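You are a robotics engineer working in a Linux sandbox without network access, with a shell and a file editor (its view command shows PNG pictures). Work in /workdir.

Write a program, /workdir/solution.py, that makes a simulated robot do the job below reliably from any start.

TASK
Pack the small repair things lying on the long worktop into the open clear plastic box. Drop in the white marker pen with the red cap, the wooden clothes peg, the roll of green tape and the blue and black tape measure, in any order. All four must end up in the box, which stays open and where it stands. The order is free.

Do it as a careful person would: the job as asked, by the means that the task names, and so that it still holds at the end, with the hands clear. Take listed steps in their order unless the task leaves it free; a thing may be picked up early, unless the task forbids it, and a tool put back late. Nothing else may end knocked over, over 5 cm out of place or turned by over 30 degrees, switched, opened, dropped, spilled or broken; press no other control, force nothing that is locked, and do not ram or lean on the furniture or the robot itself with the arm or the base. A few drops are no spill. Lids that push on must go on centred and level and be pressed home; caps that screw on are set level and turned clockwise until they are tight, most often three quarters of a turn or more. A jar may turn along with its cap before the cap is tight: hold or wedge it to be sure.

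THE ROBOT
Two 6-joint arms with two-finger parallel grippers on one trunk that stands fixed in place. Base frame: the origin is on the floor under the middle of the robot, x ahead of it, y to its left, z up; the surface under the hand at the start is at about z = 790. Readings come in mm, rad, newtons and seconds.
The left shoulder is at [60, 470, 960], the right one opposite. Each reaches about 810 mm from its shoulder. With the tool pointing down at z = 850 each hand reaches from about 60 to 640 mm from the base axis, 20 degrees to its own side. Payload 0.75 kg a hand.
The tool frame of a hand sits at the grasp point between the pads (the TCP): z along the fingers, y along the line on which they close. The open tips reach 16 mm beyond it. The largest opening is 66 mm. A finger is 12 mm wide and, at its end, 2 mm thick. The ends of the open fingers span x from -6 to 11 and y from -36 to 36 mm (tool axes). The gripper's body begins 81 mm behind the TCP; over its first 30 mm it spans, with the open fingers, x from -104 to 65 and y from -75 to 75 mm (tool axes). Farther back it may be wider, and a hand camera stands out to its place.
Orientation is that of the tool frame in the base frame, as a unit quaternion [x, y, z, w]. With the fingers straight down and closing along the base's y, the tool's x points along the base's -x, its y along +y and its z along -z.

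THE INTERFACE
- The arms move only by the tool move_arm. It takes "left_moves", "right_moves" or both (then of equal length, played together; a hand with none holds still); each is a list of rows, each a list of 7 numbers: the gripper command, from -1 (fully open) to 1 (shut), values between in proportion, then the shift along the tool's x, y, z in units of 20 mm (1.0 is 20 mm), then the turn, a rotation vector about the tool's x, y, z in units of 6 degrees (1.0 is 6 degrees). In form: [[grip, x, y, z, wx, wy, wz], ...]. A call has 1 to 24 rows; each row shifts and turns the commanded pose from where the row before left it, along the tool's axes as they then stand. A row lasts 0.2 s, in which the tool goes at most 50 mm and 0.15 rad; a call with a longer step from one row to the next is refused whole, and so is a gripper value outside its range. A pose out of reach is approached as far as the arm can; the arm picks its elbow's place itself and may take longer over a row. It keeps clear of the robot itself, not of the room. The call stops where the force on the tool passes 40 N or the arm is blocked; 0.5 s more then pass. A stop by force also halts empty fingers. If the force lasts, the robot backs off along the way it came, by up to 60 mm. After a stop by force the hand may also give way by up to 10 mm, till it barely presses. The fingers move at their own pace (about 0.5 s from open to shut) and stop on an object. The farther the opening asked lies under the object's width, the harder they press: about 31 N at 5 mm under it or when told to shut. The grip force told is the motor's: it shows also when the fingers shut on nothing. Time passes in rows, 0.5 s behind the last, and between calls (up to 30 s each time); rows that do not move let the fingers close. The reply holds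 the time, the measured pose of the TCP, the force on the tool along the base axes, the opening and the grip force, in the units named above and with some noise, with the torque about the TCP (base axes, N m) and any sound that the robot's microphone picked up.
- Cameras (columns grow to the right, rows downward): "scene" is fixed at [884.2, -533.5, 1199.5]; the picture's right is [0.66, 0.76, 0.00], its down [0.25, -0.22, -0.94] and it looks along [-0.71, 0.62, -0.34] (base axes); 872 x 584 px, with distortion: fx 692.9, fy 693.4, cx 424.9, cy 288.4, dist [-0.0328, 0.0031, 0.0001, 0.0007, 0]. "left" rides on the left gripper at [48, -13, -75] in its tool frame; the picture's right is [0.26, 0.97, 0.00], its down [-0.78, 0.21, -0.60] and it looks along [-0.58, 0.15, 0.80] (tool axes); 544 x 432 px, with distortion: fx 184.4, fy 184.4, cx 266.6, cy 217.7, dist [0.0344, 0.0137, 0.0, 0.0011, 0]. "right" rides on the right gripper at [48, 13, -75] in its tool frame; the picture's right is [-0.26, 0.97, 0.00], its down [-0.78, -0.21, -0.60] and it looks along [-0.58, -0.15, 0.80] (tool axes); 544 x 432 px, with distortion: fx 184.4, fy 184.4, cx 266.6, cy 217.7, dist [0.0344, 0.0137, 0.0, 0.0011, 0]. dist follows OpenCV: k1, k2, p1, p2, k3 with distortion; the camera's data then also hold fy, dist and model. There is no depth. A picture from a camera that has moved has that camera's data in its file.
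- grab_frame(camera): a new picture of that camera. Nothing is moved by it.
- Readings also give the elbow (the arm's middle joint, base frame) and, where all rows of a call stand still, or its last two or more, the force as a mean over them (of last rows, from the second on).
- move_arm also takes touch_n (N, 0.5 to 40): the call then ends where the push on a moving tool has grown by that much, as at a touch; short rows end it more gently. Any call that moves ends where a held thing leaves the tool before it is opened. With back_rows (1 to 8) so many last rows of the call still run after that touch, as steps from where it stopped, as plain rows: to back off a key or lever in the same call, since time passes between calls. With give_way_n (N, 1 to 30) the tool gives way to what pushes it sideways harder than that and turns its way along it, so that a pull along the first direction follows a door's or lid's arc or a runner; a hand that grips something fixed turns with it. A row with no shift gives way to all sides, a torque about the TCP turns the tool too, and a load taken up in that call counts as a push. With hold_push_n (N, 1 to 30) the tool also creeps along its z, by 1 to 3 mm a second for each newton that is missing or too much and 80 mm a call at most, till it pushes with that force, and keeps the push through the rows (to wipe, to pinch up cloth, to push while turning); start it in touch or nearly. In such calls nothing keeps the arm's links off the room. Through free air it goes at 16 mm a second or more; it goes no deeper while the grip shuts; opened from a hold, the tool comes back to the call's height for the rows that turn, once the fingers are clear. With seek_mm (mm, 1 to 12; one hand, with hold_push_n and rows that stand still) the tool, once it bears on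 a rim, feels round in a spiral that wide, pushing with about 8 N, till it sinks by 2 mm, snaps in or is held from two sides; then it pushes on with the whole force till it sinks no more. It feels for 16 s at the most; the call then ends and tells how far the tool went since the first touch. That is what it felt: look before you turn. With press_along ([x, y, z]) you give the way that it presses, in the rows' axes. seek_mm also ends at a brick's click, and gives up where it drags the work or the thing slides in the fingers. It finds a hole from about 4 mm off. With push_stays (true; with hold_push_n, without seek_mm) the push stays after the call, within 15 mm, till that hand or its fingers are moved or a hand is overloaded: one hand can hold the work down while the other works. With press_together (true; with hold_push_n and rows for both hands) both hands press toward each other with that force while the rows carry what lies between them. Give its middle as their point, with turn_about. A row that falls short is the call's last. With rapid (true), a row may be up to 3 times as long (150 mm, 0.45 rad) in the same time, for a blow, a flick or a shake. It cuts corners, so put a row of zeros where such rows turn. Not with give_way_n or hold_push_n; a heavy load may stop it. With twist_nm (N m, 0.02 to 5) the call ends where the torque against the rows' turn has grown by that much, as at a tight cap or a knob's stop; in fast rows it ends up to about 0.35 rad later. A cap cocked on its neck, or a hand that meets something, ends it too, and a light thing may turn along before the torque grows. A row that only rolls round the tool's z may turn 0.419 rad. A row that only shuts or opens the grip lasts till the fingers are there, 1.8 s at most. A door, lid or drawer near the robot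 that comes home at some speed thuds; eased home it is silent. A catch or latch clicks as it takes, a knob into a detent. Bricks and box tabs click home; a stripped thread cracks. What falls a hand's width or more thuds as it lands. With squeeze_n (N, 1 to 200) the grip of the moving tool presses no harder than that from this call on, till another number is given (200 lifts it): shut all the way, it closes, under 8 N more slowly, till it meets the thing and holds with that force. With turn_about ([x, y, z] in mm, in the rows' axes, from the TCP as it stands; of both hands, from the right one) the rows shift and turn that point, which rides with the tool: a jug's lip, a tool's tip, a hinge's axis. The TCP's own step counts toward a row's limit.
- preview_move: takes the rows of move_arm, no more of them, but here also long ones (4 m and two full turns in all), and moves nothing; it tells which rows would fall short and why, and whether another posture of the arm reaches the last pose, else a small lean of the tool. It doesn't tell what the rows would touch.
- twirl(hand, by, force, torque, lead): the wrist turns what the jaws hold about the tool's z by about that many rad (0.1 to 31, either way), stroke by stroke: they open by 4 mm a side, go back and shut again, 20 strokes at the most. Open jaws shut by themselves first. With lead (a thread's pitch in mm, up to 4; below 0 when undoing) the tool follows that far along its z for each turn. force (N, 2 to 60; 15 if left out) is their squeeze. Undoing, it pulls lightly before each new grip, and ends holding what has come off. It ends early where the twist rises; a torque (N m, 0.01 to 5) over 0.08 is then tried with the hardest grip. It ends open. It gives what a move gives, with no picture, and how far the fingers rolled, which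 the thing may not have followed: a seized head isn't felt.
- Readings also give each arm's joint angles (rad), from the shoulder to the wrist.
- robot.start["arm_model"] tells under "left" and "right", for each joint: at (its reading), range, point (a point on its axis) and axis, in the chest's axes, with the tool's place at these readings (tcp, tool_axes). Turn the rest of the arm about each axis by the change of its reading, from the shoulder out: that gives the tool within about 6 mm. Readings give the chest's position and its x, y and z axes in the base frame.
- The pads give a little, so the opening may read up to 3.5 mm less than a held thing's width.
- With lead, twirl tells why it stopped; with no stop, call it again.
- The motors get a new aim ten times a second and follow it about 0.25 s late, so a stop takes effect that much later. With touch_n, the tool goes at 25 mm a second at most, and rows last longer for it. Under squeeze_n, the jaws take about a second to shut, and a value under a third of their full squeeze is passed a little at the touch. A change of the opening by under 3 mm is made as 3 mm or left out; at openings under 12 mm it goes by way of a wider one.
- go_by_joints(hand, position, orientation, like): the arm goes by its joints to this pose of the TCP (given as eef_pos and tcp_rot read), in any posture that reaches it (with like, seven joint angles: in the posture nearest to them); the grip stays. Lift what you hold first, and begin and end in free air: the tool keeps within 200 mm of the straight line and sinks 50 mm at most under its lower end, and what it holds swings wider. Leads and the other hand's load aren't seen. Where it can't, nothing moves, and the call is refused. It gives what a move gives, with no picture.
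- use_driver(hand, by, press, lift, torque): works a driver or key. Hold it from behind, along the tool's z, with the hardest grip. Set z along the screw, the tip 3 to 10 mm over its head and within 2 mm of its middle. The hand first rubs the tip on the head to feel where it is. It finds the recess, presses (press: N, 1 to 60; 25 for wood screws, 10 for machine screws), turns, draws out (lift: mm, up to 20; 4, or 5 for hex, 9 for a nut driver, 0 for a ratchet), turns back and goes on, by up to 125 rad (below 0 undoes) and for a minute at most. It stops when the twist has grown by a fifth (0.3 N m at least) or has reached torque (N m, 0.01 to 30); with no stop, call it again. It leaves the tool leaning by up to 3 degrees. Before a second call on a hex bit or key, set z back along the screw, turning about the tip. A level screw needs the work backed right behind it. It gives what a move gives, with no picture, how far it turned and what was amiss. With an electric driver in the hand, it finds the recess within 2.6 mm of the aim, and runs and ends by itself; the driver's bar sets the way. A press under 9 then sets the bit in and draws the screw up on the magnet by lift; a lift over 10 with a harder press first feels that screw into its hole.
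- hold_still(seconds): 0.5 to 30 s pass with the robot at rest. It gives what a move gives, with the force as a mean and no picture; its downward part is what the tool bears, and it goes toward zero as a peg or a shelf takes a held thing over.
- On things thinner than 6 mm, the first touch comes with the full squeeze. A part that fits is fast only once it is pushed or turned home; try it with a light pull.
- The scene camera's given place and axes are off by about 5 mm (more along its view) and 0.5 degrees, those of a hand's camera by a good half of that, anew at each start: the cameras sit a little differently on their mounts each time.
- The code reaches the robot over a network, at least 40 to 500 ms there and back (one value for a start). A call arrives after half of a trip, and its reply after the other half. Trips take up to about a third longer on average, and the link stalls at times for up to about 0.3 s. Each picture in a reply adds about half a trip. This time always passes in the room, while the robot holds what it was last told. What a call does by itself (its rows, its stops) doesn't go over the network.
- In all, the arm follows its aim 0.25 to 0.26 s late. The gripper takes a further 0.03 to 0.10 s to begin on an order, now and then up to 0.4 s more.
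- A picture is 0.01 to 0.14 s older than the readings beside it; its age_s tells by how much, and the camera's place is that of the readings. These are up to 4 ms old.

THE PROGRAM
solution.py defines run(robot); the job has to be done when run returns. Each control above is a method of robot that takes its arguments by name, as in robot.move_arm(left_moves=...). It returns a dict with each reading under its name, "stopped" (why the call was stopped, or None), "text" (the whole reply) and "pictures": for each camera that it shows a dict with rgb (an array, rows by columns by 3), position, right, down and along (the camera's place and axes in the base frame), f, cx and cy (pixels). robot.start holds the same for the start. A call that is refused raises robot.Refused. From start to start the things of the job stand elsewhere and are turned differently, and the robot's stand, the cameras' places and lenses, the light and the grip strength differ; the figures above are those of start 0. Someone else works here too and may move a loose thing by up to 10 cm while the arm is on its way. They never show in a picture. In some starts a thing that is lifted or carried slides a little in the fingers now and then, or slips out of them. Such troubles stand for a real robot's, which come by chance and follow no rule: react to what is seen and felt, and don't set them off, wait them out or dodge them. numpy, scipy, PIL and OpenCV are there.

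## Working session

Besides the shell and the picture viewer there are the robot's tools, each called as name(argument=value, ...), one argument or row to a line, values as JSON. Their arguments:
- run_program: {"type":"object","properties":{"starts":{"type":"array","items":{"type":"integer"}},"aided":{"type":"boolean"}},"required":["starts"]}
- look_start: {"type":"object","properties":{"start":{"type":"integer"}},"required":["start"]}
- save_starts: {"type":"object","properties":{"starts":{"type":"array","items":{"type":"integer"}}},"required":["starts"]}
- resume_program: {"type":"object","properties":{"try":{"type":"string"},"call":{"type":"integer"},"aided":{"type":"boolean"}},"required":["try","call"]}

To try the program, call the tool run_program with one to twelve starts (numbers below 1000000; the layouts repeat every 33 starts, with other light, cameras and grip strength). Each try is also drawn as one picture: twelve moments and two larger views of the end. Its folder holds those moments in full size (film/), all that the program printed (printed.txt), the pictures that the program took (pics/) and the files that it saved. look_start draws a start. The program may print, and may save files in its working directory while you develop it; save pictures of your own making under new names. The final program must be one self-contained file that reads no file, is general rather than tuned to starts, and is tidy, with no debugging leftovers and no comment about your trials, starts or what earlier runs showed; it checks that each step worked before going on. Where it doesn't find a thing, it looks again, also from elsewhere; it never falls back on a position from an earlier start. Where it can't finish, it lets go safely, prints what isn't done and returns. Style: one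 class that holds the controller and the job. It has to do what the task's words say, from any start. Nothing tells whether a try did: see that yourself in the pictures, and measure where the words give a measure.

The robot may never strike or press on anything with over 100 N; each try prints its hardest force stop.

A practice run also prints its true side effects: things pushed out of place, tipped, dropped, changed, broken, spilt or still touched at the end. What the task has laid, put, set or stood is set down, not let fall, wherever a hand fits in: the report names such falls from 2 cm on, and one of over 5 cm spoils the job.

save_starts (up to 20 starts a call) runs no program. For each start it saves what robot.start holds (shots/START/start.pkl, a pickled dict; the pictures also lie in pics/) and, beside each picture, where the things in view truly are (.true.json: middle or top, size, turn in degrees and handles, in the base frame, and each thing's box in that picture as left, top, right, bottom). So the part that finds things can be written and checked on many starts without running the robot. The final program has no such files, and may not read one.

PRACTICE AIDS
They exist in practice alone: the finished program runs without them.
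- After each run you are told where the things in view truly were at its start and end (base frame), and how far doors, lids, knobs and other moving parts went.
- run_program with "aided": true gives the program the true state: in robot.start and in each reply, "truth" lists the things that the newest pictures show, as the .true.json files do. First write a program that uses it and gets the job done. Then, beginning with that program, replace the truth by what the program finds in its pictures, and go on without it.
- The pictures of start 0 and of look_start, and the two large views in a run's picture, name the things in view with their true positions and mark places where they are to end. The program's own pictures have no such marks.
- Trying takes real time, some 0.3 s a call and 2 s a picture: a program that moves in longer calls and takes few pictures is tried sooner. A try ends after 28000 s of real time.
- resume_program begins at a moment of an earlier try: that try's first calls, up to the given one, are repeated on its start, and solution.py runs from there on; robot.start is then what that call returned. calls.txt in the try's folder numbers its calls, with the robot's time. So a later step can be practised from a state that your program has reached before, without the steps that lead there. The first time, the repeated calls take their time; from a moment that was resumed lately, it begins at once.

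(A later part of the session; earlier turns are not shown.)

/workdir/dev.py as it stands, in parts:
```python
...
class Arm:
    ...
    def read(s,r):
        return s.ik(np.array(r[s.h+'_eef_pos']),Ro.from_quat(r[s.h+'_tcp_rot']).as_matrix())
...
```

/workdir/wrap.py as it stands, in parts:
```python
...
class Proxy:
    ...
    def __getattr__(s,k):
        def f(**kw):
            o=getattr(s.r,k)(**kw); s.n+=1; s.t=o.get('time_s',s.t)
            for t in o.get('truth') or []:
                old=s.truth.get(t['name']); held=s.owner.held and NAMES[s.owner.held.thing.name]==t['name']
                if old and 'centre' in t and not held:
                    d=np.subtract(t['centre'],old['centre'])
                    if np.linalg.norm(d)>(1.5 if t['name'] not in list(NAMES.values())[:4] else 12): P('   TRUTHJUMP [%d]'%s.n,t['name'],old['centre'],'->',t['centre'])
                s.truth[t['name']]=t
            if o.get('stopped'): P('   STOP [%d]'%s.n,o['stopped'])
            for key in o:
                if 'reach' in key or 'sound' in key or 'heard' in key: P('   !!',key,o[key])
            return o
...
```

```bash
cd /workdir; cat runs/014_start4/trace.txt | cut -c1-210
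```

```text
   TRUTHJUMP [1] tumbler [650.0, 20.0, 836.0] -> [700.0, -80.0, 836.0]
   TRUTHJUMP [2] tumbler [700.0, -80.0, 836.0] -> [650.0, 20.0, 836.0]
   TRUTHJUMP [2] tumbler [650.0, 20.0, 836.0] -> [700.0, -80.0, 836.0]
   TRUTHJUMP [9] tumbler [700.0, -80.0, 836.0] -> [650.0, 20.0, 836.0]
   TRUTHJUMP [12] tumbler [650.0, 20.0, 836.0] -> [700.0, -80.0, 836.0]
   TRUTHJUMP [13] tumbler [700.0, -80.0, 836.0] -> [650.0, 20.0, 836.0]
   TRUTHJUMP [13] tumbler [650.0, 20.0, 836.0] -> [700.0, -80.0, 836.0]
   TRUTHJUMP [14] tumbler [700.0, -80.0, 836.0] -> [650.0, 20.0, 836.0]
   TRUTHJUMP [14] tumbler [650.0, 20.0, 836.0] -> [700.0, -80.0, 836.0]
   TRUTHJUMP [15] tumbler [700.0, -80.0, 836.0] -> [650.0, 20.0, 836.0]
   TRUTHJUMP [15] tumbler [650.0, 20.0, 836.0] -> [700.0, -80.0, 836.0]
   TRUTHJUMP [16] tumbler [700.0, -80.0, 836.0] -> [650.0, 20.0, 836.0]
   TRUTHJUMP [16] tumbler [650.0, 20.0, 836.0] -> [700.0, -80.0, 836.0]
   TRUTHJUMP [17] tumbler [700.0, -80.0, 836.0] -> [650.0, 20.0, 836.0]
   TRUTHJUMP [17] tumbler [650.0, 20.0, 836.0] -> [700.0, -80.0, 836.0]
   TRUTHJUMP [18] tumbler [700.0, -80.0, 836.0] -> [650.0, 20.0, 836.0]
   TRUTHJUMP [26] mug [670.0, -220.0, 837.0] -> [710.0, -350.0, 837.0]
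   TRUTHJUMP [26] tumbler [650.0, 20.0, 836.0] -> [700.0, -80.0, 836.0]
   TRUTHJUMP [26] tumbler [700.0, -80.0, 836.0] -> [650.0, 20.0, 836.0]
   TRUTHJUMP [27] mug [710.0, -350.0, 837.0] -> [670.0, -220.0, 837.0]
   TRUTHJUMP [27] mug [670.0, -220.0, 837.0] -> [710.0, -350.0, 837.0]
   TRUTHJUMP [27] tumbler [650.0, 20.0, 836.0] -> [700.0, -80.0, 836.0]
   TRUTHJUMP [27] tumbler [700.0, -80.0, 836.0] -> [650.0, 20.0, 836.0]
   TRUTHJUMP [28] mug [710.0, -350.0, 837.0] -> [670.0, -220.0, 837.0]
   TRUTHJUMP [28] mug [670.0, -220.0, 837.0] -> [710.0, -350.0, 837.0]
   TRUTHJUMP [28] tumbler [650.0, 20.0, 836.0] -> [700.0, -80.0, 836.0]
   TRUTHJUMP [28] tumbler [700.0, -80.0, 836.0] -> [650.0, 20.0, 836.0]
   TRUTHJUMP [29] mug [710.0, -350.0, 837.0] -> [670.0, -220.0, 837.0]
   TRUTHJUMP [29] tumbler [650.0, 20.0, 836.0] -> [700.0, -80.0, 836.0]
   TRUTHJUMP [29] mug [670.0, -220.0, 837.0] -> [710.0, -350.0, 837.0]
   TRUTHJUMP [30] mug [710.0, -350.0, 837.0] -> [670.0, -220.0, 837.0]
   TRUTHJUMP [30] tumbler [700.0, -80.0, 836.0] -> [650.0, 20.0, 836.0]
   TRUTHJUMP [30] tumbler [650.0, 20.0, 836.0] -> [700.0, -80.0, 836.0]
   TRUTHJUMP [30] mug [670.0, -220.0, 837.0] -> [710.0, -350.0, 837.0]
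   TRUTHJUMP [31] mug [710.0, -350.0, 837.0] -> [670.0, -220.0, 837.0]
   TRUTHJUMP [31] tumbler [700.0, -80.0, 836.0] -> [650.0, 20.0, 836.0]
   TRUTHJUMP [31] tumbler [650.0, 20.0, 836.0] -> [700.0, -80.0, 836.0]
   TRUTHJUMP [31] mug [670.0, -220.0, 837.0] -> [710.0, -350.0, 837.0]
   TRUTHJUMP [32] tumbler [700.0, -80.0, 836.0] -> [650.0, 20.0, 836.0]
   TRUTHJUMP [32] tumbler [650.0, 20.0, 836.0] -> [700.0, -80.0, 836.0]
   TRUTHJUMP [32] mug [710.0, -350.0, 837.0] -> [670.0, -220.0, 837.0]
   TRUTHJUMP [33] tumbler [700.0, -80.0, 836.0] -> [650.0, 20.0, 836.0]
   TRUTHJUMP [33] tumbler [650.0, 20.0, 836.0] -> [700.0, -80.0, 836.0]
   TRUTHJUMP [34] tumbler [700.0, -80.0, 836.0] -> [650.0, 20.0, 836.0]
   TRUTHJUMP [34] tumbler [650.0, 20.0, 836.0] -> [700.0, -80.0, 836.0]
   TRUTHJUMP [35] tumbler [700.0, -80.0, 836.0] -> [650.0, 20.0, 836.0]
TAKE_STOCK [37 46s]
   TRUTHJUMP [41] tumbler [650.0, 20.0, 836.0] -> [700.0, -80.0, 836.0]
   TRUTHJUMP [42] tumbler [700.0, -80.0, 836.0] -> [650.0, 20.0, 836.0]
   TRUTHJUMP [42] tumbler [650.0, 20.0, 836.0] -> [700.0, -80.0, 836.0]
   TRUTHJUMP [43] tumbler [700.0, -80.0, 836.0] -> [650.0, 20.0, 836.0]
   TRUTHJUMP [43] tumbler [650.0, 20.0, 836.0] -> [700.0, -80.0, 836.0]
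   TRUTHJUMP [44] tumbler [700.0, -80.0, 836.0] -> [650.0, 20.0, 836.0]
   TRUTHJUMP [44] tumbler [650.0, 20.0, 836.0] -> [700.0, -80.0, 836.0]
   TRUTHJUMP [45] tumbler [700.0, -80.0, 836.0] -> [650.0, 20.0, 836.0]
   TRUTHJUMP [45] tumbler [650.0, 20.0, 836.0] -> [700.0, -80.0, 836.0]
   TRUTHJUMP [46] tumbler [700.0, -80.0, 836.0] -> [650.0, 20.0, 836.0]
   TRUTHJUMP [46] tumbler [650.0, 20.0, 836.0] -> [700.0, -80.0, 836.0]
   TRUTHJUMP [47] tumbler [700.0, -80.0, 836.0] -> [650.0, 20.0, 836.0]
   TRUTHJUMP [47] tumbler [650.0, 20.0, 836.0] -> [700.0, -80.0, 836.0]
   TRUTHJUMP [50] tumbler [700.0, -80.0, 836.0] -> [650.0, 20.0, 836.0]
   TRUTHJUMP [50] tumbler [650.0, 20.0, 836.0] -> [700.0, -80.0, 836.0]
   TRUTHJUMP [51] tumbler [700.0, -80.0, 836.0] -> [650.0, 20.0, 836.0]
   TRUTHJUMP [51] tumbler [650.0, 20.0, 836.0] -> [700.0, -80.0, 836.0]
   TRUTHJUMP [52] tumbler [700.0, -80.0, 836.0] -> [650.0, 20.0, 836.0]
   TRUTHJUMP [52] tumbler [650.0, 20.0, 836.0] -> [700.0, -80.0, 836.0]
   TRUTHJUMP [53] tumbler [700.0, -80.0, 836.0] -> [650.0, 20.0, 836.0]
   TRUTHJUMP [53] tumbler [650.0, 20.0, 836.0] -> [700.0, -80.0, 836.0]
   TRUTHJUMP [53] mug [670.0, -220.0, 837.0] -> [710.0, -350.0, 837.0]
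   TRUTHJUMP [54] tumbler [700.0, -80.0, 836.0] -> [650.0, 20.0, 836.0]
   TRUTHJUMP [54] tumbler [650.0, 20.0, 836.0] -> [700.0, -80.0, 836.0]
   TRUTHJUMP [54] mug [710.0, -350.0, 837.0] -> [670.0, -220.0, 837.0]
   TRUTHJUMP [54] mug [670.0, -220.0, 837.0] -> [710.0, -350.0, 837.0]
   TRUTHJUMP [55] tumbler [700.0, -80.0, 836.0] -> [650.0, 20.0, 836.0]
   TRUTHJUMP [55] tumbler [650.0, 20.0, 836.0] -> [700.0, -80.0, 836.0]
   TRUTHJUMP [55] mug [710.0, -350.0, 837.0] -> [670.0, -220.0, 837.0]
   TRUTHJUMP [55] mug [670.0, -220.0, 837.0] -> [710.0, -350.0, 837.0]
  note box (496.6 -29.5 790.0 y151 p0 r0) score 0.55  truth [495.0, -31.0, 820.0] y-28.0 t0
  note roll of tape (390.9 -289.4 799.5 y-113 p0 r0) score 0.84  truth [389.0, -292.0, 799.0] y139.0 t0
  note tape measure (330.4 19.8 823.0 y45 p0 r0) score 0.64  truth [326.0, 16.0, 823.0] y-134.0 t1
  note marker pen (323.8 191.1 799.0 y-124 p0 r0) score 0.64  truth [318.0, 189.0, 799.0] y-123.0 t0
  note clothes peg (477.4 164.3 795.0 y-19 p0 r0) score 0.70  truth [473.0, 163.0, 795.0] y-19.0 t0
CHOOSE roll of tape (-1.7 -23.8 14.7 y0 p8 r-179) cost 17 right 
PICK [55 81s]
   TRUTHJUMP [56] tumbler [700.0, -80.0, 836.0] -> [650.0, 20.0, 836.0]
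   TRUTHJUMP [56] tumbler [650.0, 20.0, 836.0] -> [700.0, -80.0, 836.0]
   TRUTHJUMP [56] mug [710.0, -350.0, 837.0] -> [670.0, -220.0, 837.0]
   TRUTHJUMP [56] mug [670.0, -220.0, 837.0] -> [710.0, -350.0, 837.0]
   TRUTHJUMP [57] mug [710.0, -350.0, 837.0] -> [670.0, -220.0, 837.0]
   TRUTHJUMP [57] mug [670.0, -220.0, 837.0] -> [710.0, -350.0, 837.0]
   TRUTHJUMP [57] tumbler [700.0, -80.0, 836.0] -> [650.0, 20.0, 836.0]
   TRUTHJUMP [58] mug [710.0, -350.0, 837.0] -> [670.0, -220.0, 837.0]
   TRUTHJUMP [58] mug [670.0, -220.0, 837.0] -> [710.0, -350.0, 837.0]
   TRUTHJUMP [58] tumbler [650.0, 20.0, 836.0] -> [700.0, -80.0, 836.0]
   TRUTHJUMP [58] tumbler [700.0, -80.0, 836.0] -> [650.0, 20.0, 836.0]
  [58 93s] move r [ 370. -279.  896.] err [-2.1 -0.2 -1. ] F [10.  6. -3.] w 38.0 lag [ -2 -17   5] way [-1 -1  1] play [ 1 15  8]
   TRUTHJUMP [59] mug [710.0, -350.0, 837.0] -> [670.0, -220.0, 837.0]
   TRUTHJUMP [59] mug [670.0, -220.0, 837.0] -> [710.0, -350.0, 837.0]
   TRUTHJUMP [59] tumbler [650.0, 20.0, 836.0] -> [700.0, -80.0, 836.0]
   TRUTHJUMP [59] tumbler [700.0, -80.0, 836.0] -> [650.0, 20.0, 836.0]
  look #15 r  [ 2.7 -1.5  0.3] z 895.7
  note roll of tape (391.4 -289.1 799.5 y-113 p0 r0) score 0.90  truth [389.0, -292.0, 799.0] y139.0 t0
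   TRUTHJUMP [60] mug [710.0, -350.0, 837.0] -> [670.0, -220.0, 837.0]
   TRUTHJUMP [60] mug [670.0, -220.0, 837.0] -> [710.0, -350.0, 837.0]
   TRUTHJUMP [60] tumbler [650.0, 20.0, 836.0] -> [700.0, -80.0, 836.0]
   TRUTHJUMP [60] tumbler [700.0, -80.0, 836.0] -> [650.0, 20.0, 836.0]
   TRUTHJUMP [61] mug [710.0, -350.0, 837.0] -> [670.0, -220.0, 837.0]
   TRUTHJUMP [61] mug [670.0, -220.0, 837.0] -> [710.0, -350.0, 837.0]
   TRUTHJUMP [61] tumbler [650.0, 20.0, 836.0] -> [700.0, -80.0, 836.0]
   TRUTHJUMP [61] tumbler [700.0, -80.0, 836.0] -> [650.0, 20.0, 836.0]
  [61 96s] move r [ 370. -278.  840.] err [0.8 0.7 1.1] F [1. 0. 7.] w 38.0 lag [ 1 14  9] way [1 1 1] play [ 1 15  8]
   TRUTHJUMP [62] mug [710.0, -350.0, 837.0] -> [670.0, -220.0, 837.0]
   TRUTHJUMP [62] mug [670.0, -220.0, 837.0] -> [710.0, -350.0, 837.0]
   TRUTHJUMP [62] tumbler [650.0, 20.0, 836.0] -> [700.0, -80.0, 836.0]
   TRUTHJUMP [62] tumbler [700.0, -80.0, 836.0] -> [650.0, 20.0, 836.0]
  look #16 r  [ 0.1 -0.2  0. ] z 841.3
  note roll of tape (390.9 -289.0 799.5 y-113 p0 r0) score 0.88  truth [389.0, -292.0, 799.0] y139.0 t0
   TRUTHJUMP [63] mug [710.0, -350.0, 837.0] -> [670.0, -220.0, 837.0]
   TRUTHJUMP [63] mug [670.0, -220.0, 837.0] -> [710.0, -350.0, 837.0]
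   TRUTHJUMP [63] tumbler [650.0, 20.0, 836.0] -> [700.0, -80.0, 836.0]
   TRUTHJUMP [63] tumbler [700.0, -80.0, 836.0] -> [650.0, 20.0, 836.0]
   TRUTHJUMP [64] mug [710.0, -350.0, 837.0] -> [670.0, -220.0, 837.0]
   TRUTHJUMP [64] mug [670.0, -220.0, 837.0] -> [710.0, -350.0, 837.0]
   TRUTHJUMP [64] tumbler [650.0, 20.0, 836.0] -> [700.0, -80.0, 836.0]
   TRUTHJUMP [64] tumbler [700.0, -80.0, 836.0] -> [650.0, 20.0, 836.0]
  [64 99s] move r [ 370. -278.  814.] err [-0.5  0.1 -0.2] F [ 2. -0.  7.] w 38.0 lag [-1 15  5] way [1 1 1] play [ 1 15  8]
   TRUTHJUMP [65] mug [710.0, -350.0, 837.0] -> [670.0, -220.0, 837.0]
   TRUTHJUMP [65] mug [670.0, -220.0, 837.0] -> [710.0, -350.0, 837.0]
   TRUTHJUMP [65] tumbler [650.0, 20.0, 836.0] -> [700.0, -80.0, 836.0]
   TRUTHJUMP [65] tumbler [700.0, -80.0, 836.0] -> [650.0, 20.0, 836.0]
   TRUTHJUMP [66] mug [710.0, -350.0, 837.0] -> [670.0, -220.0, 837.0]
   TRUTHJUMP [66] mug [670.0, -220.0, 837.0] -> [710.0, -350.0, 837.0]
   TRUTHJUMP [66] tumbler [650.0, 20.0, 836.0] -> [700.0, -80.0, 836.0]
   TRUTHJUMP [66] tumbler [700.0, -80.0, 836.0] -> [650.0, 20.0, 836.0]
   TRUTHJUMP [67] mug [710.0, -350.0, 837.0] -> [670.0, -220.0, 837.0]
   TRUTHJUMP [67] mug [670.0, -220.0, 837.0] -> [710.0, -350.0, 837.0]
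   TRUTHJUMP [67] tumbler [650.0, 20.0, 836.0] -> [700.0, -80.0, 836.0]
   TRUTHJUMP [67] tumbler [700.0, -80.0, 836.0] -> [650.0, 20.0, 836.0]
   TRUTHJUMP [68] mug [710.0, -350.0, 837.0] -> [670.0, -220.0, 837.0]
   TRUTHJUMP [68] mug [670.0, -220.0, 837.0] -> [710.0, -350.0, 837.0]
   TRUTHJUMP [68] tumbler [650.0, 20.0, 836.0] -> [700.0, -80.0, 836.0]
   TRUTHJUMP [68] tumbler [700.0, -80.0, 836.0] -> [650.0, 20.0, 836.0]
  look #17 r  [0.  0.  0.2] z 903.5
  hold score 0.96 in tool [  4.  -23.9  14.4] d [ 0.1 -0.4  0. ] [ 1. -4. -0.] room (390.9 -289.0 889.1 y-113 p4 r1) truth [389.0, -291.0, 889.0] y139.0 t1
PUT_IN [68 103s]
   TRUTHJUMP [69] tumbler [650.0, 20.0, 836.0] -> [700.0, -80.0, 836.0]
   TRUTHJUMP [69] mug [710.0, -350.0, 837.0] -> [670.0, -220.0, 837.0]
   TRUTHJUMP [69] mug [670.0, -220.0, 837.0] -> [710.0, -350.0, 837.0]
   TRUTHJUMP [70] tumbler [700.0, -80.0, 836.0] -> [650.0, 20.0, 836.0]
   TRUTHJUMP [70] tumbler [650.0, 20.0, 836.0] -> [700.0, -80.0, 836.0]
   TRUTHJUMP [70] mug [710.0, -350.0, 837.0] -> [670.0, -220.0, 837.0]
   TRUTHJUMP [70] mug [670.0, -220.0, 837.0] -> [710.0, -350.0, 837.0]
   TRUTHJUMP [71] tumbler [700.0, -80.0, 836.0] -> [650.0, 20.0, 836.0]
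   TRUTHJUMP [71] tumbler [650.0, 20.0, 836.0] -> [700.0, -80.0, 836.0]
   TRUTHJUMP [71] mug [710.0, -350.0, 837.0] -> [670.0, -220.0, 837.0]
   TRUTHJUMP [71] mug [670.0, -220.0, 837.0] -> [710.0, -350.0, 837.0]
  look #18 r  [-3.8  1.5 -0.7] z 906.9
  hold score 0.95 in tool [  4.2 -23.8  14. ] d [ 0.2  0.1 -0.4] [-0. -1. -0.] room (526.8 -48.7 892.6 y-133 p10 r0) truth [524.0, -49.0, 893.0] y119.0 t5
   TRUTHJUMP [72] tumbler [700.0, -80.0, 836.0] -> [650.0, 20.0, 836.0]
   TRUTHJUMP [72] tumbler [650.0, 20.0, 836.0] -> [700.0, -80.0, 836.0]
   TRUTHJUMP [72] mug [710.0, -350.0, 837.0] -> [670.0, -220.0, 837.0]
   TRUTHJUMP [72] mug [670.0, -220.0, 837.0] -> [710.0, -350.0, 837.0]
   TRUTHJUMP [73] tumbler [700.0, -80.0, 836.0] -> [650.0, 20.0, 836.0]
   TRUTHJUMP [73] tumbler [650.0, 20.0, 836.0] -> [700.0, -80.0, 836.0]
   TRUTHJUMP [73] mug [710.0, -350.0, 837.0] -> [670.0, -220.0, 837.0]
   TRUTHJUMP [73] mug [670.0, -220.0, 837.0] -> [710.0, -350.0, 837.0]
  [73 112s] move r [511. -30. 890.] err [-3.7 -1.7 -5.2] F [-9. -8.  2.] w 13.0 lag [-2 -1 17] way [-1  1  1] play [ 1 16  5]
   TRUTHJUMP [74] tumbler [700.0, -80.0, 836.0] -> [650.0, 20.0, 836.0]
   TRUTHJUMP [74] tumbler [650.0, 20.0, 836.0] -> [700.0, -80.0, 836.0]
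   TRUTHJUMP [74] mug [710.0, -350.0, 837.0] -> [670.0, -220.0, 837.0]
   TRUTHJUMP [74] mug [670.0, -220.0, 837.0] -> [710.0, -350.0, 837.0]
   TRUTHJUMP [75] tumbler [700.0, -80.0, 836.0] -> [650.0, 20.0, 836.0]
   TRUTHJUMP [75] tumbler [650.0, 20.0, 836.0] -> [700.0, -80.0, 836.0]
   TRUTHJUMP [75] mug [710.0, -350.0, 837.0] -> [670.0, -220.0, 837.0]
   TRUTHJUMP [75] mug [670.0, -220.0, 837.0] -> [710.0, -350.0, 837.0]
  [75 114s] move r [511. -30. 890.] err [-2.2 -0.6  2.3] F [-22. -20.  -3.] w 13.0 lag [-3  1 12] way [-1  1 -1] play [ 1 16  3]
   TRUTHJUMP [76] tumbler [700.0, -80.0, 836.0] -> [650.0, 20.0, 836.0]
   TRUTHJUMP [76] tumbler [650.0, 20.0, 836.0] -> [700.0, -80.0, 836.0]
   TRUTHJUMP [76] mug [710.0, -350.0, 837.0] -> [670.0, -220.0, 837.0]
   TRUTHJUMP [76] mug [670.0, -220.0, 837.0] -> [710.0, -350.0, 837.0]
  look #19 r  [-0.   0.3  0.1] z 892.3
  hold score 0.95 in tool [  4.1 -23.7  13.8] d [-0.1  0.1 -0.2] [1. 0. 0.] room (525.9 -47.5 877.9 y-133 p9 r1) truth [523.0, -48.0, 878.0] y120.0 t5
  lower [-36.   0.  20.] [261. -11.  -1.] cost 20
   TRUTHJUMP [77] tumbler [700.0, -80.0, 836.0] -> [650.0, 20.0, 836.0]
   TRUTHJUMP [77] tumbler [650.0, 20.0, 836.0] -> [700.0, -80.0, 836.0]
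   TRUTHJUMP [77] mug [710.0, -350.0, 837.0] -> [670.0, -220.0, 837.0]
   TRUTHJUMP [77] mug [670.0, -220.0, 837.0] -> [710.0, -350.0, 837.0]
   TRUTHJUMP [78] tumbler [700.0, -80.0, 836.0] -> [650.0, 20.0, 836.0]
   TRUTHJUMP [78] tumbler [650.0, 20.0, 836.0] -> [700.0, -80.0, 836.0]
   TRUTHJUMP [78] mug [710.0, -350.0, 837.0] -> [670.0, -220.0, 837.0]
   TRUTHJUMP [78] mug [670.0, -220.0, 837.0] -> [710.0, -350.0, 837.0]
  [78 118s] move r [510. -32. 840.] err [-1.2 -0.1 -7.4] F [-1.  0.  2.] w 12.8 lag [-2 -9 16] way [-1  1  1] play [ 1 16  3]
   TRUTHJUMP [79] tumbler [700.0, -80.0, 836.0] -> [650.0, 20.0, 836.0]
   TRUTHJUMP [79] tumbler [650.0, 20.0, 836.0] -> [700.0, -80.0, 836.0]
   TRUTHJUMP [79] mug [710.0, -350.0, 837.0] -> [670.0, -220.0, 837.0]
   TRUTHJUMP [79] mug [670.0, -220.0, 837.0] -> [710.0, -350.0, 837.0]
   TRUTHJUMP [80] tumbler [700.0, -80.0, 836.0] -> [650.0, 20.0, 836.0]
   TRUTHJUMP [80] tumbler [650.0, 20.0, 836.0] -> [700.0, -80.0, 836.0]
   TRUTHJUMP [80] mug [710.0, -350.0, 837.0] -> [670.0, -220.0, 837.0]
   TRUTHJUMP [80] mug [670.0, -220.0, 837.0] -> [710.0, -350.0, 837.0]
  [80 120s] move r [510. -32. 840.] err [ 0.1  0.5 -0.5] F [14. 13. -6.] w 12.8 lag [ -3 -41   8] way [-1 -1 -1] play [ 1 16  3]
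   TRUTHJUMP [81] tumbler [700.0, -80.0, 836.0] -> [650.0, 20.0, 836.0]
   TRUTHJUMP [81] tumbler [650.0, 20.0, 836.0] -> [700.0, -80.0, 836.0]
< truncated lines 204-1035 >
...MP [378] tumbler [650.0, 20.0, 836.0] -> [700.0, -80.0, 836.0]
   TRUTHJUMP [379] tumbler [700.0, -80.0, 836.0] -> [650.0, 20.0, 836.0]
TAKE_STOCK [381 553s]
   TRUTHJUMP [385] tumbler [650.0, 20.0, 836.0] -> [700.0, -80.0, 836.0]
   TRUTHJUMP [386] tumbler [700.0, -80.0, 836.0] -> [650.0, 20.0, 836.0]
   TRUTHJUMP [386] tumbler [650.0, 20.0, 836.0] -> [700.0, -80.0, 836.0]
   TRUTHJUMP [387] tumbler [700.0, -80.0, 836.0] -> [650.0, 20.0, 836.0]
   TRUTHJUMP [387] tumbler [650.0, 20.0, 836.0] -> [700.0, -80.0, 836.0]
   TRUTHJUMP [388] tumbler [700.0, -80.0, 836.0] -> [650.0, 20.0, 836.0]
   TRUTHJUMP [388] tumbler [650.0, 20.0, 836.0] -> [700.0, -80.0, 836.0]
   TRUTHJUMP [389] tumbler [700.0, -80.0, 836.0] -> [650.0, 20.0, 836.0]
   TRUTHJUMP [389] tumbler [650.0, 20.0, 836.0] -> [700.0, -80.0, 836.0]
   TRUTHJUMP [390] tumbler [700.0, -80.0, 836.0] -> [650.0, 20.0, 836.0]
   TRUTHJUMP [390] tumbler [650.0, 20.0, 836.0] -> [700.0, -80.0, 836.0]
   TRUTHJUMP [391] tumbler [700.0, -80.0, 836.0] -> [650.0, 20.0, 836.0]
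   TRUTHJUMP [391] tumbler [650.0, 20.0, 836.0] -> [700.0, -80.0, 836.0]
   TRUTHJUMP [394] tumbler [700.0, -80.0, 836.0] -> [650.0, 20.0, 836.0]
   TRUTHJUMP [394] tumbler [650.0, 20.0, 836.0] -> [700.0, -80.0, 836.0]
   TRUTHJUMP [395] tumbler [700.0, -80.0, 836.0] -> [650.0, 20.0, 836.0]
   TRUTHJUMP [395] tumbler [650.0, 20.0, 836.0] -> [700.0, -80.0, 836.0]
   TRUTHJUMP [396] tumbler [700.0, -80.0, 836.0] -> [650.0, 20.0, 836.0]
   TRUTHJUMP [396] tumbler [650.0, 20.0, 836.0] -> [700.0, -80.0, 836.0]
   TRUTHJUMP [397] tumbler [700.0, -80.0, 836.0] -> [650.0, 20.0, 836.0]
   TRUTHJUMP [397] tumbler [650.0, 20.0, 836.0] -> [700.0, -80.0, 836.0]
   TRUTHJUMP [397] mug [670.0, -220.0, 837.0] -> [710.0, -350.0, 837.0]
   TRUTHJUMP [398] tumbler [700.0, -80.0, 836.0] -> [650.0, 20.0, 836.0]
   TRUTHJUMP [398] tumbler [650.0, 20.0, 836.0] -> [700.0, -80.0, 836.0]
   TRUTHJUMP [398] mug [710.0, -350.0, 837.0] -> [670.0, -220.0, 837.0]
   TRUTHJUMP [398] mug [670.0, -220.0, 837.0] -> [710.0, -350.0, 837.0]
   TRUTHJUMP [399] tumbler [700.0, -80.0, 836.0] -> [650.0, 20.0, 836.0]
   TRUTHJUMP [399] tumbler [650.0, 20.0, 836.0] -> [700.0, -80.0, 836.0]
   TRUTHJUMP [399] mug [710.0, -350.0, 837.0] -> [670.0, -220.0, 837.0]
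   TRUTHJUMP [399] mug [670.0, -220.0, 837.0] -> [710.0, -350.0, 837.0]
  note box (460.0 18.6 790.0 y142 p0 r0) score 0.56  truth [458.0, 17.0, 820.0] y-38.0 t0
SEARCH [399 582s]
   TRUTHJUMP [400] tumbler [700.0, -80.0, 836.0] -> [650.0, 20.0, 836.0]
   TRUTHJUMP [400] tumbler [650.0, 20.0, 836.0] -> [700.0, -80.0, 836.0]
   TRUTHJUMP [400] mug [710.0, -350.0, 837.0] -> [670.0, -220.0, 837.0]
   TRUTHJUMP [400] mug [670.0, -220.0, 837.0] -> [710.0, -350.0, 837.0]
   TRUTHJUMP [403] tumbler [700.0, -80.0, 836.0] -> [650.0, 20.0, 836.0]
   TRUTHJUMP [403] tumbler [650.0, 20.0, 836.0] -> [700.0, -80.0, 836.0]
   TRUTHJUMP [403] mug [710.0, -350.0, 837.0] -> [670.0, -220.0, 837.0]
   TRUTHJUMP [404] tumbler [700.0, -80.0, 836.0] -> [650.0, 20.0, 836.0]
   TRUTHJUMP [404] tumbler [650.0, 20.0, 836.0] -> [700.0, -80.0, 836.0]
   TRUTHJUMP [405] tumbler [700.0, -80.0, 836.0] -> [650.0, 20.0, 836.0]
   TRUTHJUMP [405] tumbler [650.0, 20.0, 836.0] -> [700.0, -80.0, 836.0]
   TRUTHJUMP [406] tumbler [700.0, -80.0, 836.0] -> [650.0, 20.0, 836.0]
   TRUTHJUMP [406] tumbler [650.0, 20.0, 836.0] -> [700.0, -80.0, 836.0]
   TRUTHJUMP [406] mug [670.0, -220.0, 837.0] -> [710.0, -350.0, 837.0]
   TRUTHJUMP [407] tumbler [700.0, -80.0, 836.0] -> [650.0, 20.0, 836.0]
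   TRUTHJUMP [407] tumbler [650.0, 20.0, 836.0] -> [700.0, -80.0, 836.0]
   TRUTHJUMP [407] mug [710.0, -350.0, 837.0] -> [670.0, -220.0, 837.0]
   TRUTHJUMP [407] mug [670.0, -220.0, 837.0] -> [710.0, -350.0, 837.0]
   TRUTHJUMP [408] tumbler [700.0, -80.0, 836.0] -> [650.0, 20.0, 836.0]
   TRUTHJUMP [408] tumbler [650.0, 20.0, 836.0] -> [700.0, -80.0, 836.0]
   TRUTHJUMP [408] mug [710.0, -350.0, 837.0] -> [670.0, -220.0, 837.0]
   TRUTHJUMP [408] mug [670.0, -220.0, 837.0] -> [710.0, -350.0, 837.0]
   TRUTHJUMP [409] tumbler [700.0, -80.0, 836.0] -> [650.0, 20.0, 836.0]
   TRUTHJUMP [409] tumbler [650.0, 20.0, 836.0] -> [700.0, -80.0, 836.0]
   TRUTHJUMP [409] mug [710.0, -350.0, 837.0] -> [670.0, -220.0, 837.0]
   TRUTHJUMP [409] mug [670.0, -220.0, 837.0] -> [710.0, -350.0, 837.0]
   TRUTHJUMP [412] tumbler [700.0, -80.0, 836.0] -> [650.0, 20.0, 836.0]
   TRUTHJUMP [412] tumbler [650.0, 20.0, 836.0] -> [700.0, -80.0, 836.0]
   TRUTHJUMP [412] mug [710.0, -350.0, 837.0] -> [670.0, -220.0, 837.0]
   TRUTHJUMP [412] mug [670.0, -220.0, 837.0] -> [710.0, -350.0, 837.0]
   TRUTHJUMP [413] tumbler [700.0, -80.0, 836.0] -> [650.0, 20.0, 836.0]
   TRUTHJUMP [413] tumbler [650.0, 20.0, 836.0] -> [700.0, -80.0, 836.0]
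   TRUTHJUMP [413] mug [710.0, -350.0, 837.0] -> [670.0, -220.0, 837.0]
   TRUTHJUMP [413] mug [670.0, -220.0, 837.0] -> [710.0, -350.0, 837.0]
   TRUTHJUMP [414] tumbler [700.0, -80.0, 836.0] -> [650.0, 20.0, 836.0]
   TRUTHJUMP [414] tumbler [650.0, 20.0, 836.0] -> [700.0, -80.0, 836.0]
   TRUTHJUMP [414] mug [710.0, -350.0, 837.0] -> [670.0, -220.0, 837.0]
   TRUTHJUMP [414] mug [670.0, -220.0, 837.0] -> [710.0, -350.0, 837.0]
   TRUTHJUMP [415] tumbler [700.0, -80.0, 836.0] -> [650.0, 20.0, 836.0]
   TRUTHJUMP [415] tumbler [650.0, 20.0, 836.0] -> [700.0, -80.0, 836.0]
   TRUTHJUMP [415] mug [710.0, -350.0, 837.0] -> [670.0, -220.0, 837.0]
   TRUTHJUMP [415] mug [670.0, -220.0, 837.0] -> [710.0, -350.0, 837.0]
   TRUTHJUMP [416] tumbler [700.0, -80.0, 836.0] -> [650.0, 20.0, 836.0]
   TRUTHJUMP [416] tumbler [650.0, 20.0, 836.0] -> [700.0, -80.0, 836.0]
   TRUTHJUMP [416] mug [710.0, -350.0, 837.0] -> [670.0, -220.0, 837.0]
   TRUTHJUMP [416] mug [670.0, -220.0, 837.0] -> [710.0, -350.0, 837.0]
   TRUTHJUMP [417] tumbler [700.0, -80.0, 836.0] -> [650.0, 20.0, 836.0]
   TRUTHJUMP [417] tumbler [650.0, 20.0, 836.0] -> [700.0, -80.0, 836.0]
   TRUTHJUMP [417] mug [710.0, -350.0, 837.0] -> [670.0, -220.0, 837.0]
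   TRUTHJUMP [417] mug [670.0, -220.0, 837.0] -> [710.0, -350.0, 837.0]
   TRUTHJUMP [418] tumbler [700.0, -80.0, 836.0] -> [650.0, 20.0, 836.0]
   TRUTHJUMP [418] tumbler [650.0, 20.0, 836.0] -> [700.0, -80.0, 836.0]
   TRUTHJUMP [418] mug [710.0, -350.0, 837.0] -> [670.0, -220.0, 837.0]
   TRUTHJUMP [418] mug [670.0, -220.0, 837.0] -> [710.0, -350.0, 837.0]
   TRUTHJUMP [421] tumbler [700.0, -80.0, 836.0] -> [650.0, 20.0, 836.0]
   TRUTHJUMP [421] tumbler [650.0, 20.0, 836.0] -> [700.0, -80.0, 836.0]
   TRUTHJUMP [421] mug [710.0, -350.0, 837.0] -> [670.0, -220.0, 837.0]
   TRUTHJUMP [422] tumbler [700.0, -80.0, 836.0] -> [650.0, 20.0, 836.0]
   TRUTHJUMP [422] tumbler [650.0, 20.0, 836.0] -> [700.0, -80.0, 836.0]
   TRUTHJUMP [423] tumbler [700.0, -80.0, 836.0] -> [650.0, 20.0, 836.0]
   TRUTHJUMP [423] tumbler [650.0, 20.0, 836.0] -> [700.0, -80.0, 836.0]
   TRUTHJUMP [424] tumbler [700.0, -80.0, 836.0] -> [650.0, 20.0, 836.0]
   TRUTHJUMP [424] tumbler [650.0, 20.0, 836.0] -> [700.0, -80.0, 836.0]
   TRUTHJUMP [425] tumbler [700.0, -80.0, 836.0] -> [650.0, 20.0, 836.0]
   TRUTHJUMP [425] tumbler [650.0, 20.0, 836.0] -> [700.0, -80.0, 836.0]
   TRUTHJUMP [426] tumbler [700.0, -80.0, 836.0] -> [650.0, 20.0, 836.0]
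   TRUTHJUMP [426] tumbler [650.0, 20.0, 836.0] -> [700.0, -80.0, 836.0]
   TRUTHJUMP [427] tumbler [700.0, -80.0, 836.0] -> [650.0, 20.0, 836.0]
   TRUTHJUMP [427] tumbler [650.0, 20.0, 836.0] -> [700.0, -80.0, 836.0]
   TRUTHJUMP [430] tumbler [700.0, -80.0, 836.0] -> [650.0, 20.0, 836.0]
   TRUTHJUMP [430] tumbler [650.0, 20.0, 836.0] -> [700.0, -80.0, 836.0]
   TRUTHJUMP [431] tumbler [700.0, -80.0, 836.0] -> [650.0, 20.0, 836.0]
   TRUTHJUMP [431] tumbler [650.0, 20.0, 836.0] -> [700.0, -80.0, 836.0]
   TRUTHJUMP [432] tumbler [700.0, -80.0, 836.0] -> [650.0, 20.0, 836.0]
   TRUTHJUMP [432] tumbler [650.0, 20.0, 836.0] -> [700.0, -80.0, 836.0]
   TRUTHJUMP [433] tumbler [700.0, -80.0, 836.0] -> [650.0, 20.0, 836.0]
   TRUTHJUMP [433] tumbler [650.0, 20.0, 836.0] -> [700.0, -80.0, 836.0]
   TRUTHJUMP [433] mug [670.0, -220.0, 837.0] -> [710.0, -350.0, 837.0]
   TRUTHJUMP [434] tumbler [700.0, -80.0, 836.0] -> [650.0, 20.0, 836.0]
   TRUTHJUMP [434] tumbler [650.0, 20.0, 836.0] -> [700.0, -80.0, 836.0]
   TRUTHJUMP [434] mug [710.0, -350.0, 837.0] -> [670.0, -220.0, 837.0]
   TRUTHJUMP [434] mug [670.0, -220.0, 837.0] -> [710.0, -350.0, 837.0]
   TRUTHJUMP [435] tumbler [700.0, -80.0, 836.0] -> [650.0, 20.0, 836.0]
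   TRUTHJUMP [435] tumbler [650.0, 20.0, 836.0] -> [700.0, -80.0, 836.0]
   TRUTHJUMP [435] mug [710.0, -350.0, 837.0] -> [670.0, -220.0, 837.0]
   TRUTHJUMP [435] mug [670.0, -220.0, 837.0] -> [710.0, -350.0, 837.0]
  note clothes peg (500.6 7.0 824.4 y121 p-15 r0) score 0.55 IN (-39.0 -16.1 34.4 y-20 p-15 r0) truth [497.0, 7.0, 825.0] y-61.0 t11
TOUR [435 643s]
   TRUTHJUMP [436] tumbler [700.0, -80.0, 836.0] -> [650.0, 20.0, 836.0]
   TRUTHJUMP [436] tumbler [650.0, 20.0, 836.0] -> [700.0, -80.0, 836.0]
   TRUTHJUMP [436] mug [710.0, -350.0, 837.0] -> [670.0, -220.0, 837.0]
   TRUTHJUMP [436] mug [670.0, -220.0, 837.0] -> [710.0, -350.0, 837.0]
   TRUTHJUMP [437] tumbler [700.0, -80.0, 836.0] -> [650.0, 20.0, 836.0]
   TRUTHJUMP [437] tumbler [650.0, 20.0, 836.0] -> [700.0, -80.0, 836.0]
   TRUTHJUMP [437] mug [710.0, -350.0, 837.0] -> [670.0, -220.0, 837.0]
   TRUTHJUMP [437] mug [670.0, -220.0, 837.0] -> [710.0, -350.0, 837.0]
   TRUTHJUMP [443] tumbler [700.0, -80.0, 836.0] -> [650.0, 20.0, 836.0]
   TRUTHJUMP [446] tumbler [650.0, 20.0, 836.0] -> [700.0, -80.0, 836.0]
   TRUTHJUMP [447] tumbler [700.0, -80.0, 836.0] -> [650.0, 20.0, 836.0]
   TRUTHJUMP [447] tumbler [650.0, 20.0, 836.0] -> [700.0, -80.0, 836.0]
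   TRUTHJUMP [448] tumbler [700.0, -80.0, 836.0] -> [650.0, 20.0, 836.0]
   TRUTHJUMP [448] tumbler [650.0, 20.0, 836.0] -> [700.0, -80.0, 836.0]
   TRUTHJUMP [449] tumbler [700.0, -80.0, 836.0] -> [650.0, 20.0, 836.0]
   TRUTHJUMP [449] tumbler [650.0, 20.0, 836.0] -> [700.0, -80.0, 836.0]
   TRUTHJUMP [449] mug [710.0, -350.0, 837.0] -> [670.0, -220.0, 837.0]
   TRUTHJUMP [450] tumbler [700.0, -80.0, 836.0] -> [650.0, 20.0, 836.0]
   TRUTHJUMP [450] tumbler [650.0, 20.0, 836.0] -> [700.0, -80.0, 836.0]
   TRUTHJUMP [451] tumbler [700.0, -80.0, 836.0] -> [650.0, 20.0, 836.0]
   TRUTHJUMP [451] tumbler [650.0, 20.0, 836.0] -> [700.0, -80.0, 836.0]
   TRUTHJUMP [452] tumbler [700.0, -80.0, 836.0] -> [650.0, 20.0, 836.0]
   TRUTHJUMP [460] mug [670.0, -220.0, 837.0] -> [710.0, -350.0, 837.0]
   TRUTHJUMP [460] tumbler [650.0, 20.0, 836.0] -> [700.0, -80.0, 836.0]
   TRUTHJUMP [460] tumbler [700.0, -80.0, 836.0] -> [650.0, 20.0, 836.0]
   TRUTHJUMP [461] mug [710.0, -350.0, 837.0] -> [670.0, -220.0, 837.0]
   TRUTHJUMP [461] mug [670.0, -220.0, 837.0] -> [710.0, -350.0, 837.0]
   TRUTHJUMP [461] tumbler [650.0, 20.0, 836.0] -> [700.0, -80.0, 836.0]
   TRUTHJUMP [461] tumbler [700.0, -80.0, 836.0] -> [650.0, 20.0, 836.0]
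   TRUTHJUMP [462] mug [710.0, -350.0, 837.0] -> [670.0, -220.0, 837.0]
   TRUTHJUMP [462] mug [670.0, -220.0, 837.0] -> [710.0, -350.0, 837.0]
   TRUTHJUMP [462] tumbler [650.0, 20.0, 836.0] -> [700.0, -80.0, 836.0]
   TRUTHJUMP [462] tumbler [700.0, -80.0, 836.0] -> [650.0, 20.0, 836.0]
   TRUTHJUMP [463] mug [710.0, -350.0, 837.0] -> [670.0, -220.0, 837.0]
   TRUTHJUMP [463] tumbler [650.0, 20.0, 836.0] -> [700.0, -80.0, 836.0]
   TRUTHJUMP [463] mug [670.0, -220.0, 837.0] -> [710.0, -350.0, 837.0]
   TRUTHJUMP [464] mug [710.0, -350.0, 837.0] -> [670.0, -220.0, 837.0]
   TRUTHJUMP [464] tumbler [700.0, -80.0, 836.0] -> [650.0, 20.0, 836.0]
   TRUTHJUMP [464] tumbler [650.0, 20.0, 836.0] -> [700.0, -80.0, 836.0]
   TRUTHJUMP [464] mug [670.0, -220.0, 837.0] -> [710.0, -350.0, 837.0]
   TRUTHJUMP [465] mug [710.0, -350.0, 837.0] -> [670.0, -220.0, 837.0]
   TRUTHJUMP [465] tumbler [700.0, -80.0, 836.0] -> [650.0, 20.0, 836.0]
   TRUTHJUMP [465] tumbler [650.0, 20.0, 836.0] -> [700.0, -80.0, 836.0]
   TRUTHJUMP [465] mug [670.0, -220.0, 837.0] -> [710.0, -350.0, 837.0]
   TRUTHJUMP [466] tumbler [700.0, -80.0, 836.0] -> [650.0, 20.0, 836.0]
   TRUTHJUMP [466] tumbler [650.0, 20.0, 836.0] -> [700.0, -80.0, 836.0]
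   TRUTHJUMP [466] mug [710.0, -350.0, 837.0] -> [670.0, -220.0, 837.0]
   TRUTHJUMP [467] tumbler [700.0, -80.0, 836.0] -> [650.0, 20.0, 836.0]
   TRUTHJUMP [467] tumbler [650.0, 20.0, 836.0] -> [700.0, -80.0, 836.0]
   TRUTHJUMP [468] tumbler [700.0, -80.0, 836.0] -> [650.0, 20.0, 836.0]
   TRUTHJUMP [468] tumbler [650.0, 20.0, 836.0] -> [700.0, -80.0, 836.0]
   TRUTHJUMP [469] tumbler [700.0, -80.0, 836.0] -> [650.0, 20.0, 836.0]
TAKE_STOCK [471 692s]
   TRUTHJUMP [475] tumbler [650.0, 20.0, 836.0] -> [700.0, -80.0, 836.0]
   TRUTHJUMP [476] tumbler [700.0, -80.0, 836.0] -> [650.0, 20.0, 836.0]
   TRUTHJUMP [476] tumbler [650.0, 20.0, 836.0] -> [700.0, -80.0, 836.0]
   TRUTHJUMP [477] tumbler [700.0, -80.0, 836.0] -> [650.0, 20.0, 836.0]
   TRUTHJUMP [477] tumbler [650.0, 20.0, 836.0] -> [700.0, -80.0, 836.0]
   TRUTHJUMP [478] tumbler [700.0, -80.0, 836.0] -> [650.0, 20.0, 836.0]
   TRUTHJUMP [478] tumbler [650.0, 20.0, 836.0] -> [700.0, -80.0, 836.0]
   TRUTHJUMP [479] tumbler [700.0, -80.0, 836.0] -> [650.0, 20.0, 836.0]
   TRUTHJUMP [479] tumbler [650.0, 20.0, 836.0] -> [700.0, -80.0, 836.0]
   TRUTHJUMP [480] tumbler [700.0, -80.0, 836.0] -> [650.0, 20.0, 836.0]
   TRUTHJUMP [480] tumbler [650.0, 20.0, 836.0] -> [700.0, -80.0, 836.0]
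   TRUTHJUMP [481] tumbler [700.0, -80.0, 836.0] -> [650.0, 20.0, 836.0]
   TRUTHJUMP [481] tumbler [650.0, 20.0, 836.0] -> [700.0, -80.0, 836.0]
   TRUTHJUMP [484] tumbler [700.0, -80.0, 836.0] -> [650.0, 20.0, 836.0]
   TRUTHJUMP [484] tumbler [650.0, 20.0, 836.0] -> [700.0, -80.0, 836.0]
   TRUTHJUMP [485] tumbler [700.0, -80.0, 836.0] -> [650.0, 20.0, 836.0]
   TRUTHJUMP [485] tumbler [650.0, 20.0, 836.0] -> [700.0, -80.0, 836.0]
   TRUTHJUMP [486] tumbler [700.0, -80.0, 836.0] -> [650.0, 20.0, 836.0]
   TRUTHJUMP [486] tumbler [650.0, 20.0, 836.0] -> [700.0, -80.0, 836.0]
   TRUTHJUMP [487] tumbler [700.0, -80.0, 836.0] -> [650.0, 20.0, 836.0]
   TRUTHJUMP [487] tumbler [650.0, 20.0, 836.0] -> [700.0, -80.0, 836.0]
   TRUTHJUMP [487] mug [670.0, -220.0, 837.0] -> [710.0, -350.0, 837.0]
   TRUTHJUMP [488] tumbler [700.0, -80.0, 836.0] -> [650.0, 20.0, 836.0]
   TRUTHJUMP [488] tumbler [650.0, 20.0, 836.0] -> [700.0, -80.0, 836.0]
   TRUTHJUMP [488] mug [710.0, -350.0, 837.0] -> [670.0, -220.0, 837.0]
   TRUTHJUMP [488] mug [670.0, -220.0, 837.0] -> [710.0, -350.0, 837.0]
   TRUTHJUMP [489] tumbler [700.0, -80.0, 836.0] -> [650.0, 20.0, 836.0]
   TRUTHJUMP [489] tumbler [650.0, 20.0, 836.0] -> [700.0, -80.0, 836.0]
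   TRUTHJUMP [489] mug [710.0, -350.0, 837.0] -> [670.0, -220.0, 837.0]
   TRUTHJUMP [489] mug [670.0, -220.0, 837.0] -> [710.0, -350.0, 837.0]
  note box (460.1 18.5 790.0 y142 p0 r0) score 0.56  truth [458.0, 17.0, 820.0] y-38.0 t0
PRINT All four things are in the box.
cpu 106.252194975 calls 491
```

```bash
cd /workdir; python - <<'EOF'
s=open('wrap.py').read()
s=s.replace("if old and 'centre' in t and not held:","if old and 'centre' in t and not held and t['name'] not in ('tumbler','mug'):")
open('wrap.py','w').write(s)
EOF
grep -v "TRUTHJUMP.*\(tumbler\|mug\)" runs/014_start4/trace.txt > /tmp/t.txt; wc /tmp/t.txt; grep -n "TRUTHJUMP\|^CHOOSE\|^PRINT\|^LET\|^SET\|lower\|note box\|IN (" /tmp/t.txt | cut -c1-170
```

```text
  173  3225 15305 /tmp/t.txt
2:  note box (496.6 -29.5 790.0 y151 p0 r0) score 0.55  truth [495.0, -31.0, 820.0] y-28.0 t0
7:CHOOSE roll of tape (-1.7 -23.8 14.7 y0 p8 r-179) cost 17 right 
25:  lower [-36.   0.  20.] [261. -11.  -1.] cost 20
31:LET_GO [83 123s]
35:  note box (496.6 -29.4 790.0 y151 p0 r0) score 0.55  truth [495.0, -31.0, 820.0] y-28.0 t0
36:  note roll of tape (525.8 -46.7 803.7 y-132 p2 r3) score 0.85 IN (-34.0 1.0 13.7 y77 p2 r3) truth [523.0, -48.0, 803.0] y130.0 t0
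37:CHOOSE tape measure (-6.3 -0.0 23.4 y180 p21 r180) cost 18 left 
53:  lower [34. -4. 38.] [179.  -2.   2.] cost 13
55:   TRUTHJUMP [130] food box [495.0, -31.0, 820.0] -> [494.0, -29.0, 820.0]
59:   TRUTHJUMP [133] food box [494.0, -29.0, 820.0] -> [469.0, -3.0, 820.0]
60:   TRUTHJUMP [133] insulating tape [522.0, -47.0, 803.0] -> [497.0, -22.0, 803.0]
62:   TRUTHJUMP [135] food box [469.0, -3.0, 820.0] -> [462.0, 4.0, 820.0]
64:  note box (465.4 5.8 790.0 y149 p0 r0) score 0.46  truth [462.0, 4.0, 820.0] y-31.0 t0
68:  lower [33. -5. 38.] [180.   1.   2.] cost 11
69:   TRUTHJUMP [146] food box [462.0, 4.0, 820.0] -> [461.0, 6.0, 820.0]
73:   TRUTHJUMP [149] food box [461.0, 6.0, 820.0] -> [458.0, 10.0, 820.0]
75:LET_GO [150 218s]
79:  note box (460.9 11.8 790.0 y146 p0 r0) score 0.54  truth [458.0, 11.0, 820.0] y-34.0 t0
80:  note roll of tape (491.2 -10.2 803.9 y-140 p-0 r3) score 0.71 IN (-37.4 1.4 13.9 y74 p-0 r3) truth [488.0, -12.0, 803.0] y125.0 t0
81:  note tape measure (436.9 31.2 827.7 y-30 p-1 r0) score 0.69 IN (30.8 -2.6 37.7 y-176 p-1 r0) truth [433.0, 30.0, 827.0] y150.0 t1
82:CHOOSE marker pen (-27.6 -0.7 10.4 y0 p1 r-178) cost 49 left 
99:  lower [-6. 21. 35.] [183. -22. -19.] cost 45
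104:   TRUTHJUMP [200] food box [459.0, 11.0, 820.0] -> [459.0, 17.0, 820.0]
108:  note box (468.5 13.2 790.0 y142 p0 r0) score 0.14  truth [457.0, 18.0, 820.0] y-37.0 t0
113:  lower [-4. 22. 42.] [183.  -8. -10.] cost 42
118:LET_GO [219 316s]
122:  note box (459.7 18.9 790.0 y142 p0 r0) score 0.55  truth [458.0, 17.0, 820.0] y-38.0 t0
123:  note tape measure (441.7 40.3 827.4 y-35 p-1 r-0) score 0.49 IN (27.4 -5.6 37.4 y-177 p-1 r-0) truth [438.0, 39.0, 827.0] y146.0 t1
124:  note marker pen (453.0 3.5 832.8 y147 p-11 r0) score 0.56 IN (-4.3 16.3 42.8 y5 p-11 r0) truth [451.0, 2.0, 834.0] y147.0 t39
125:CHOOSE clothes peg (-1.4 -0.0 15.2 y180 p20 r180) cost 65 left 
144:  lower [-36. -14.  45.] [154.   3.  13.] cost 45
150:LET_GO [270 392s]
154:  note box (460.3 18.4 790.0 y142 p0 r0) score 0.56  truth [458.0, 17.0, 820.0] y-38.0 t0
155:  note tape measure (440.7 41.0 827.4 y-34 p-1 r1) score 0.49 IN (29.4 -5.6 37.4 y-175 p-1 r1) truth [438.0, 39.0, 827.0] y146.0 t1
156:  note marker pen (453.4 3.2 832.7 y147 p-11 r0) score 0.55 IN (-4.0 16.2 42.7 y5 p-11 r-0) truth [451.0, 2.0, 834.0] y147.0 t39
157:  note clothes peg (499.7 8.8 824.6 y-61 p12 r0) score 0.56 IN (-36.9 -16.9 34.6 y158 p12 r0) truth [497.0, 7.0, 825.0] y-61.0 t11
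160:  note box (460.1 18.6 790.0 y142 p0 r0) score 0.55  truth [458.0, 17.0, 820.0] y-38.0 t0
162:CHOOSE clothes peg (5.1 0.2 14.8 y-0 p13 r179) cost 208 right 
163:PRINT Looking again: there is no safe way to get the clothes peg into the box.
166:  note box (460.0 18.6 790.0 y142 p0 r0) score 0.56  truth [458.0, 17.0, 820.0] y-38.0 t0
168:  note clothes peg (500.6 7.0 824.4 y121 p-15 r0) score 0.55 IN (-39.0 -16.1 34.4 y-20 p-15 r0) truth [497.0, 7.0, 825.0] y-61.0 t11
171:  note box (460.1 18.5 790.0 y142 p0 r0) score 0.56  truth [458.0, 17.0, 820.0] y-38.0 t0
172:PRINT All four things are in the box.
```

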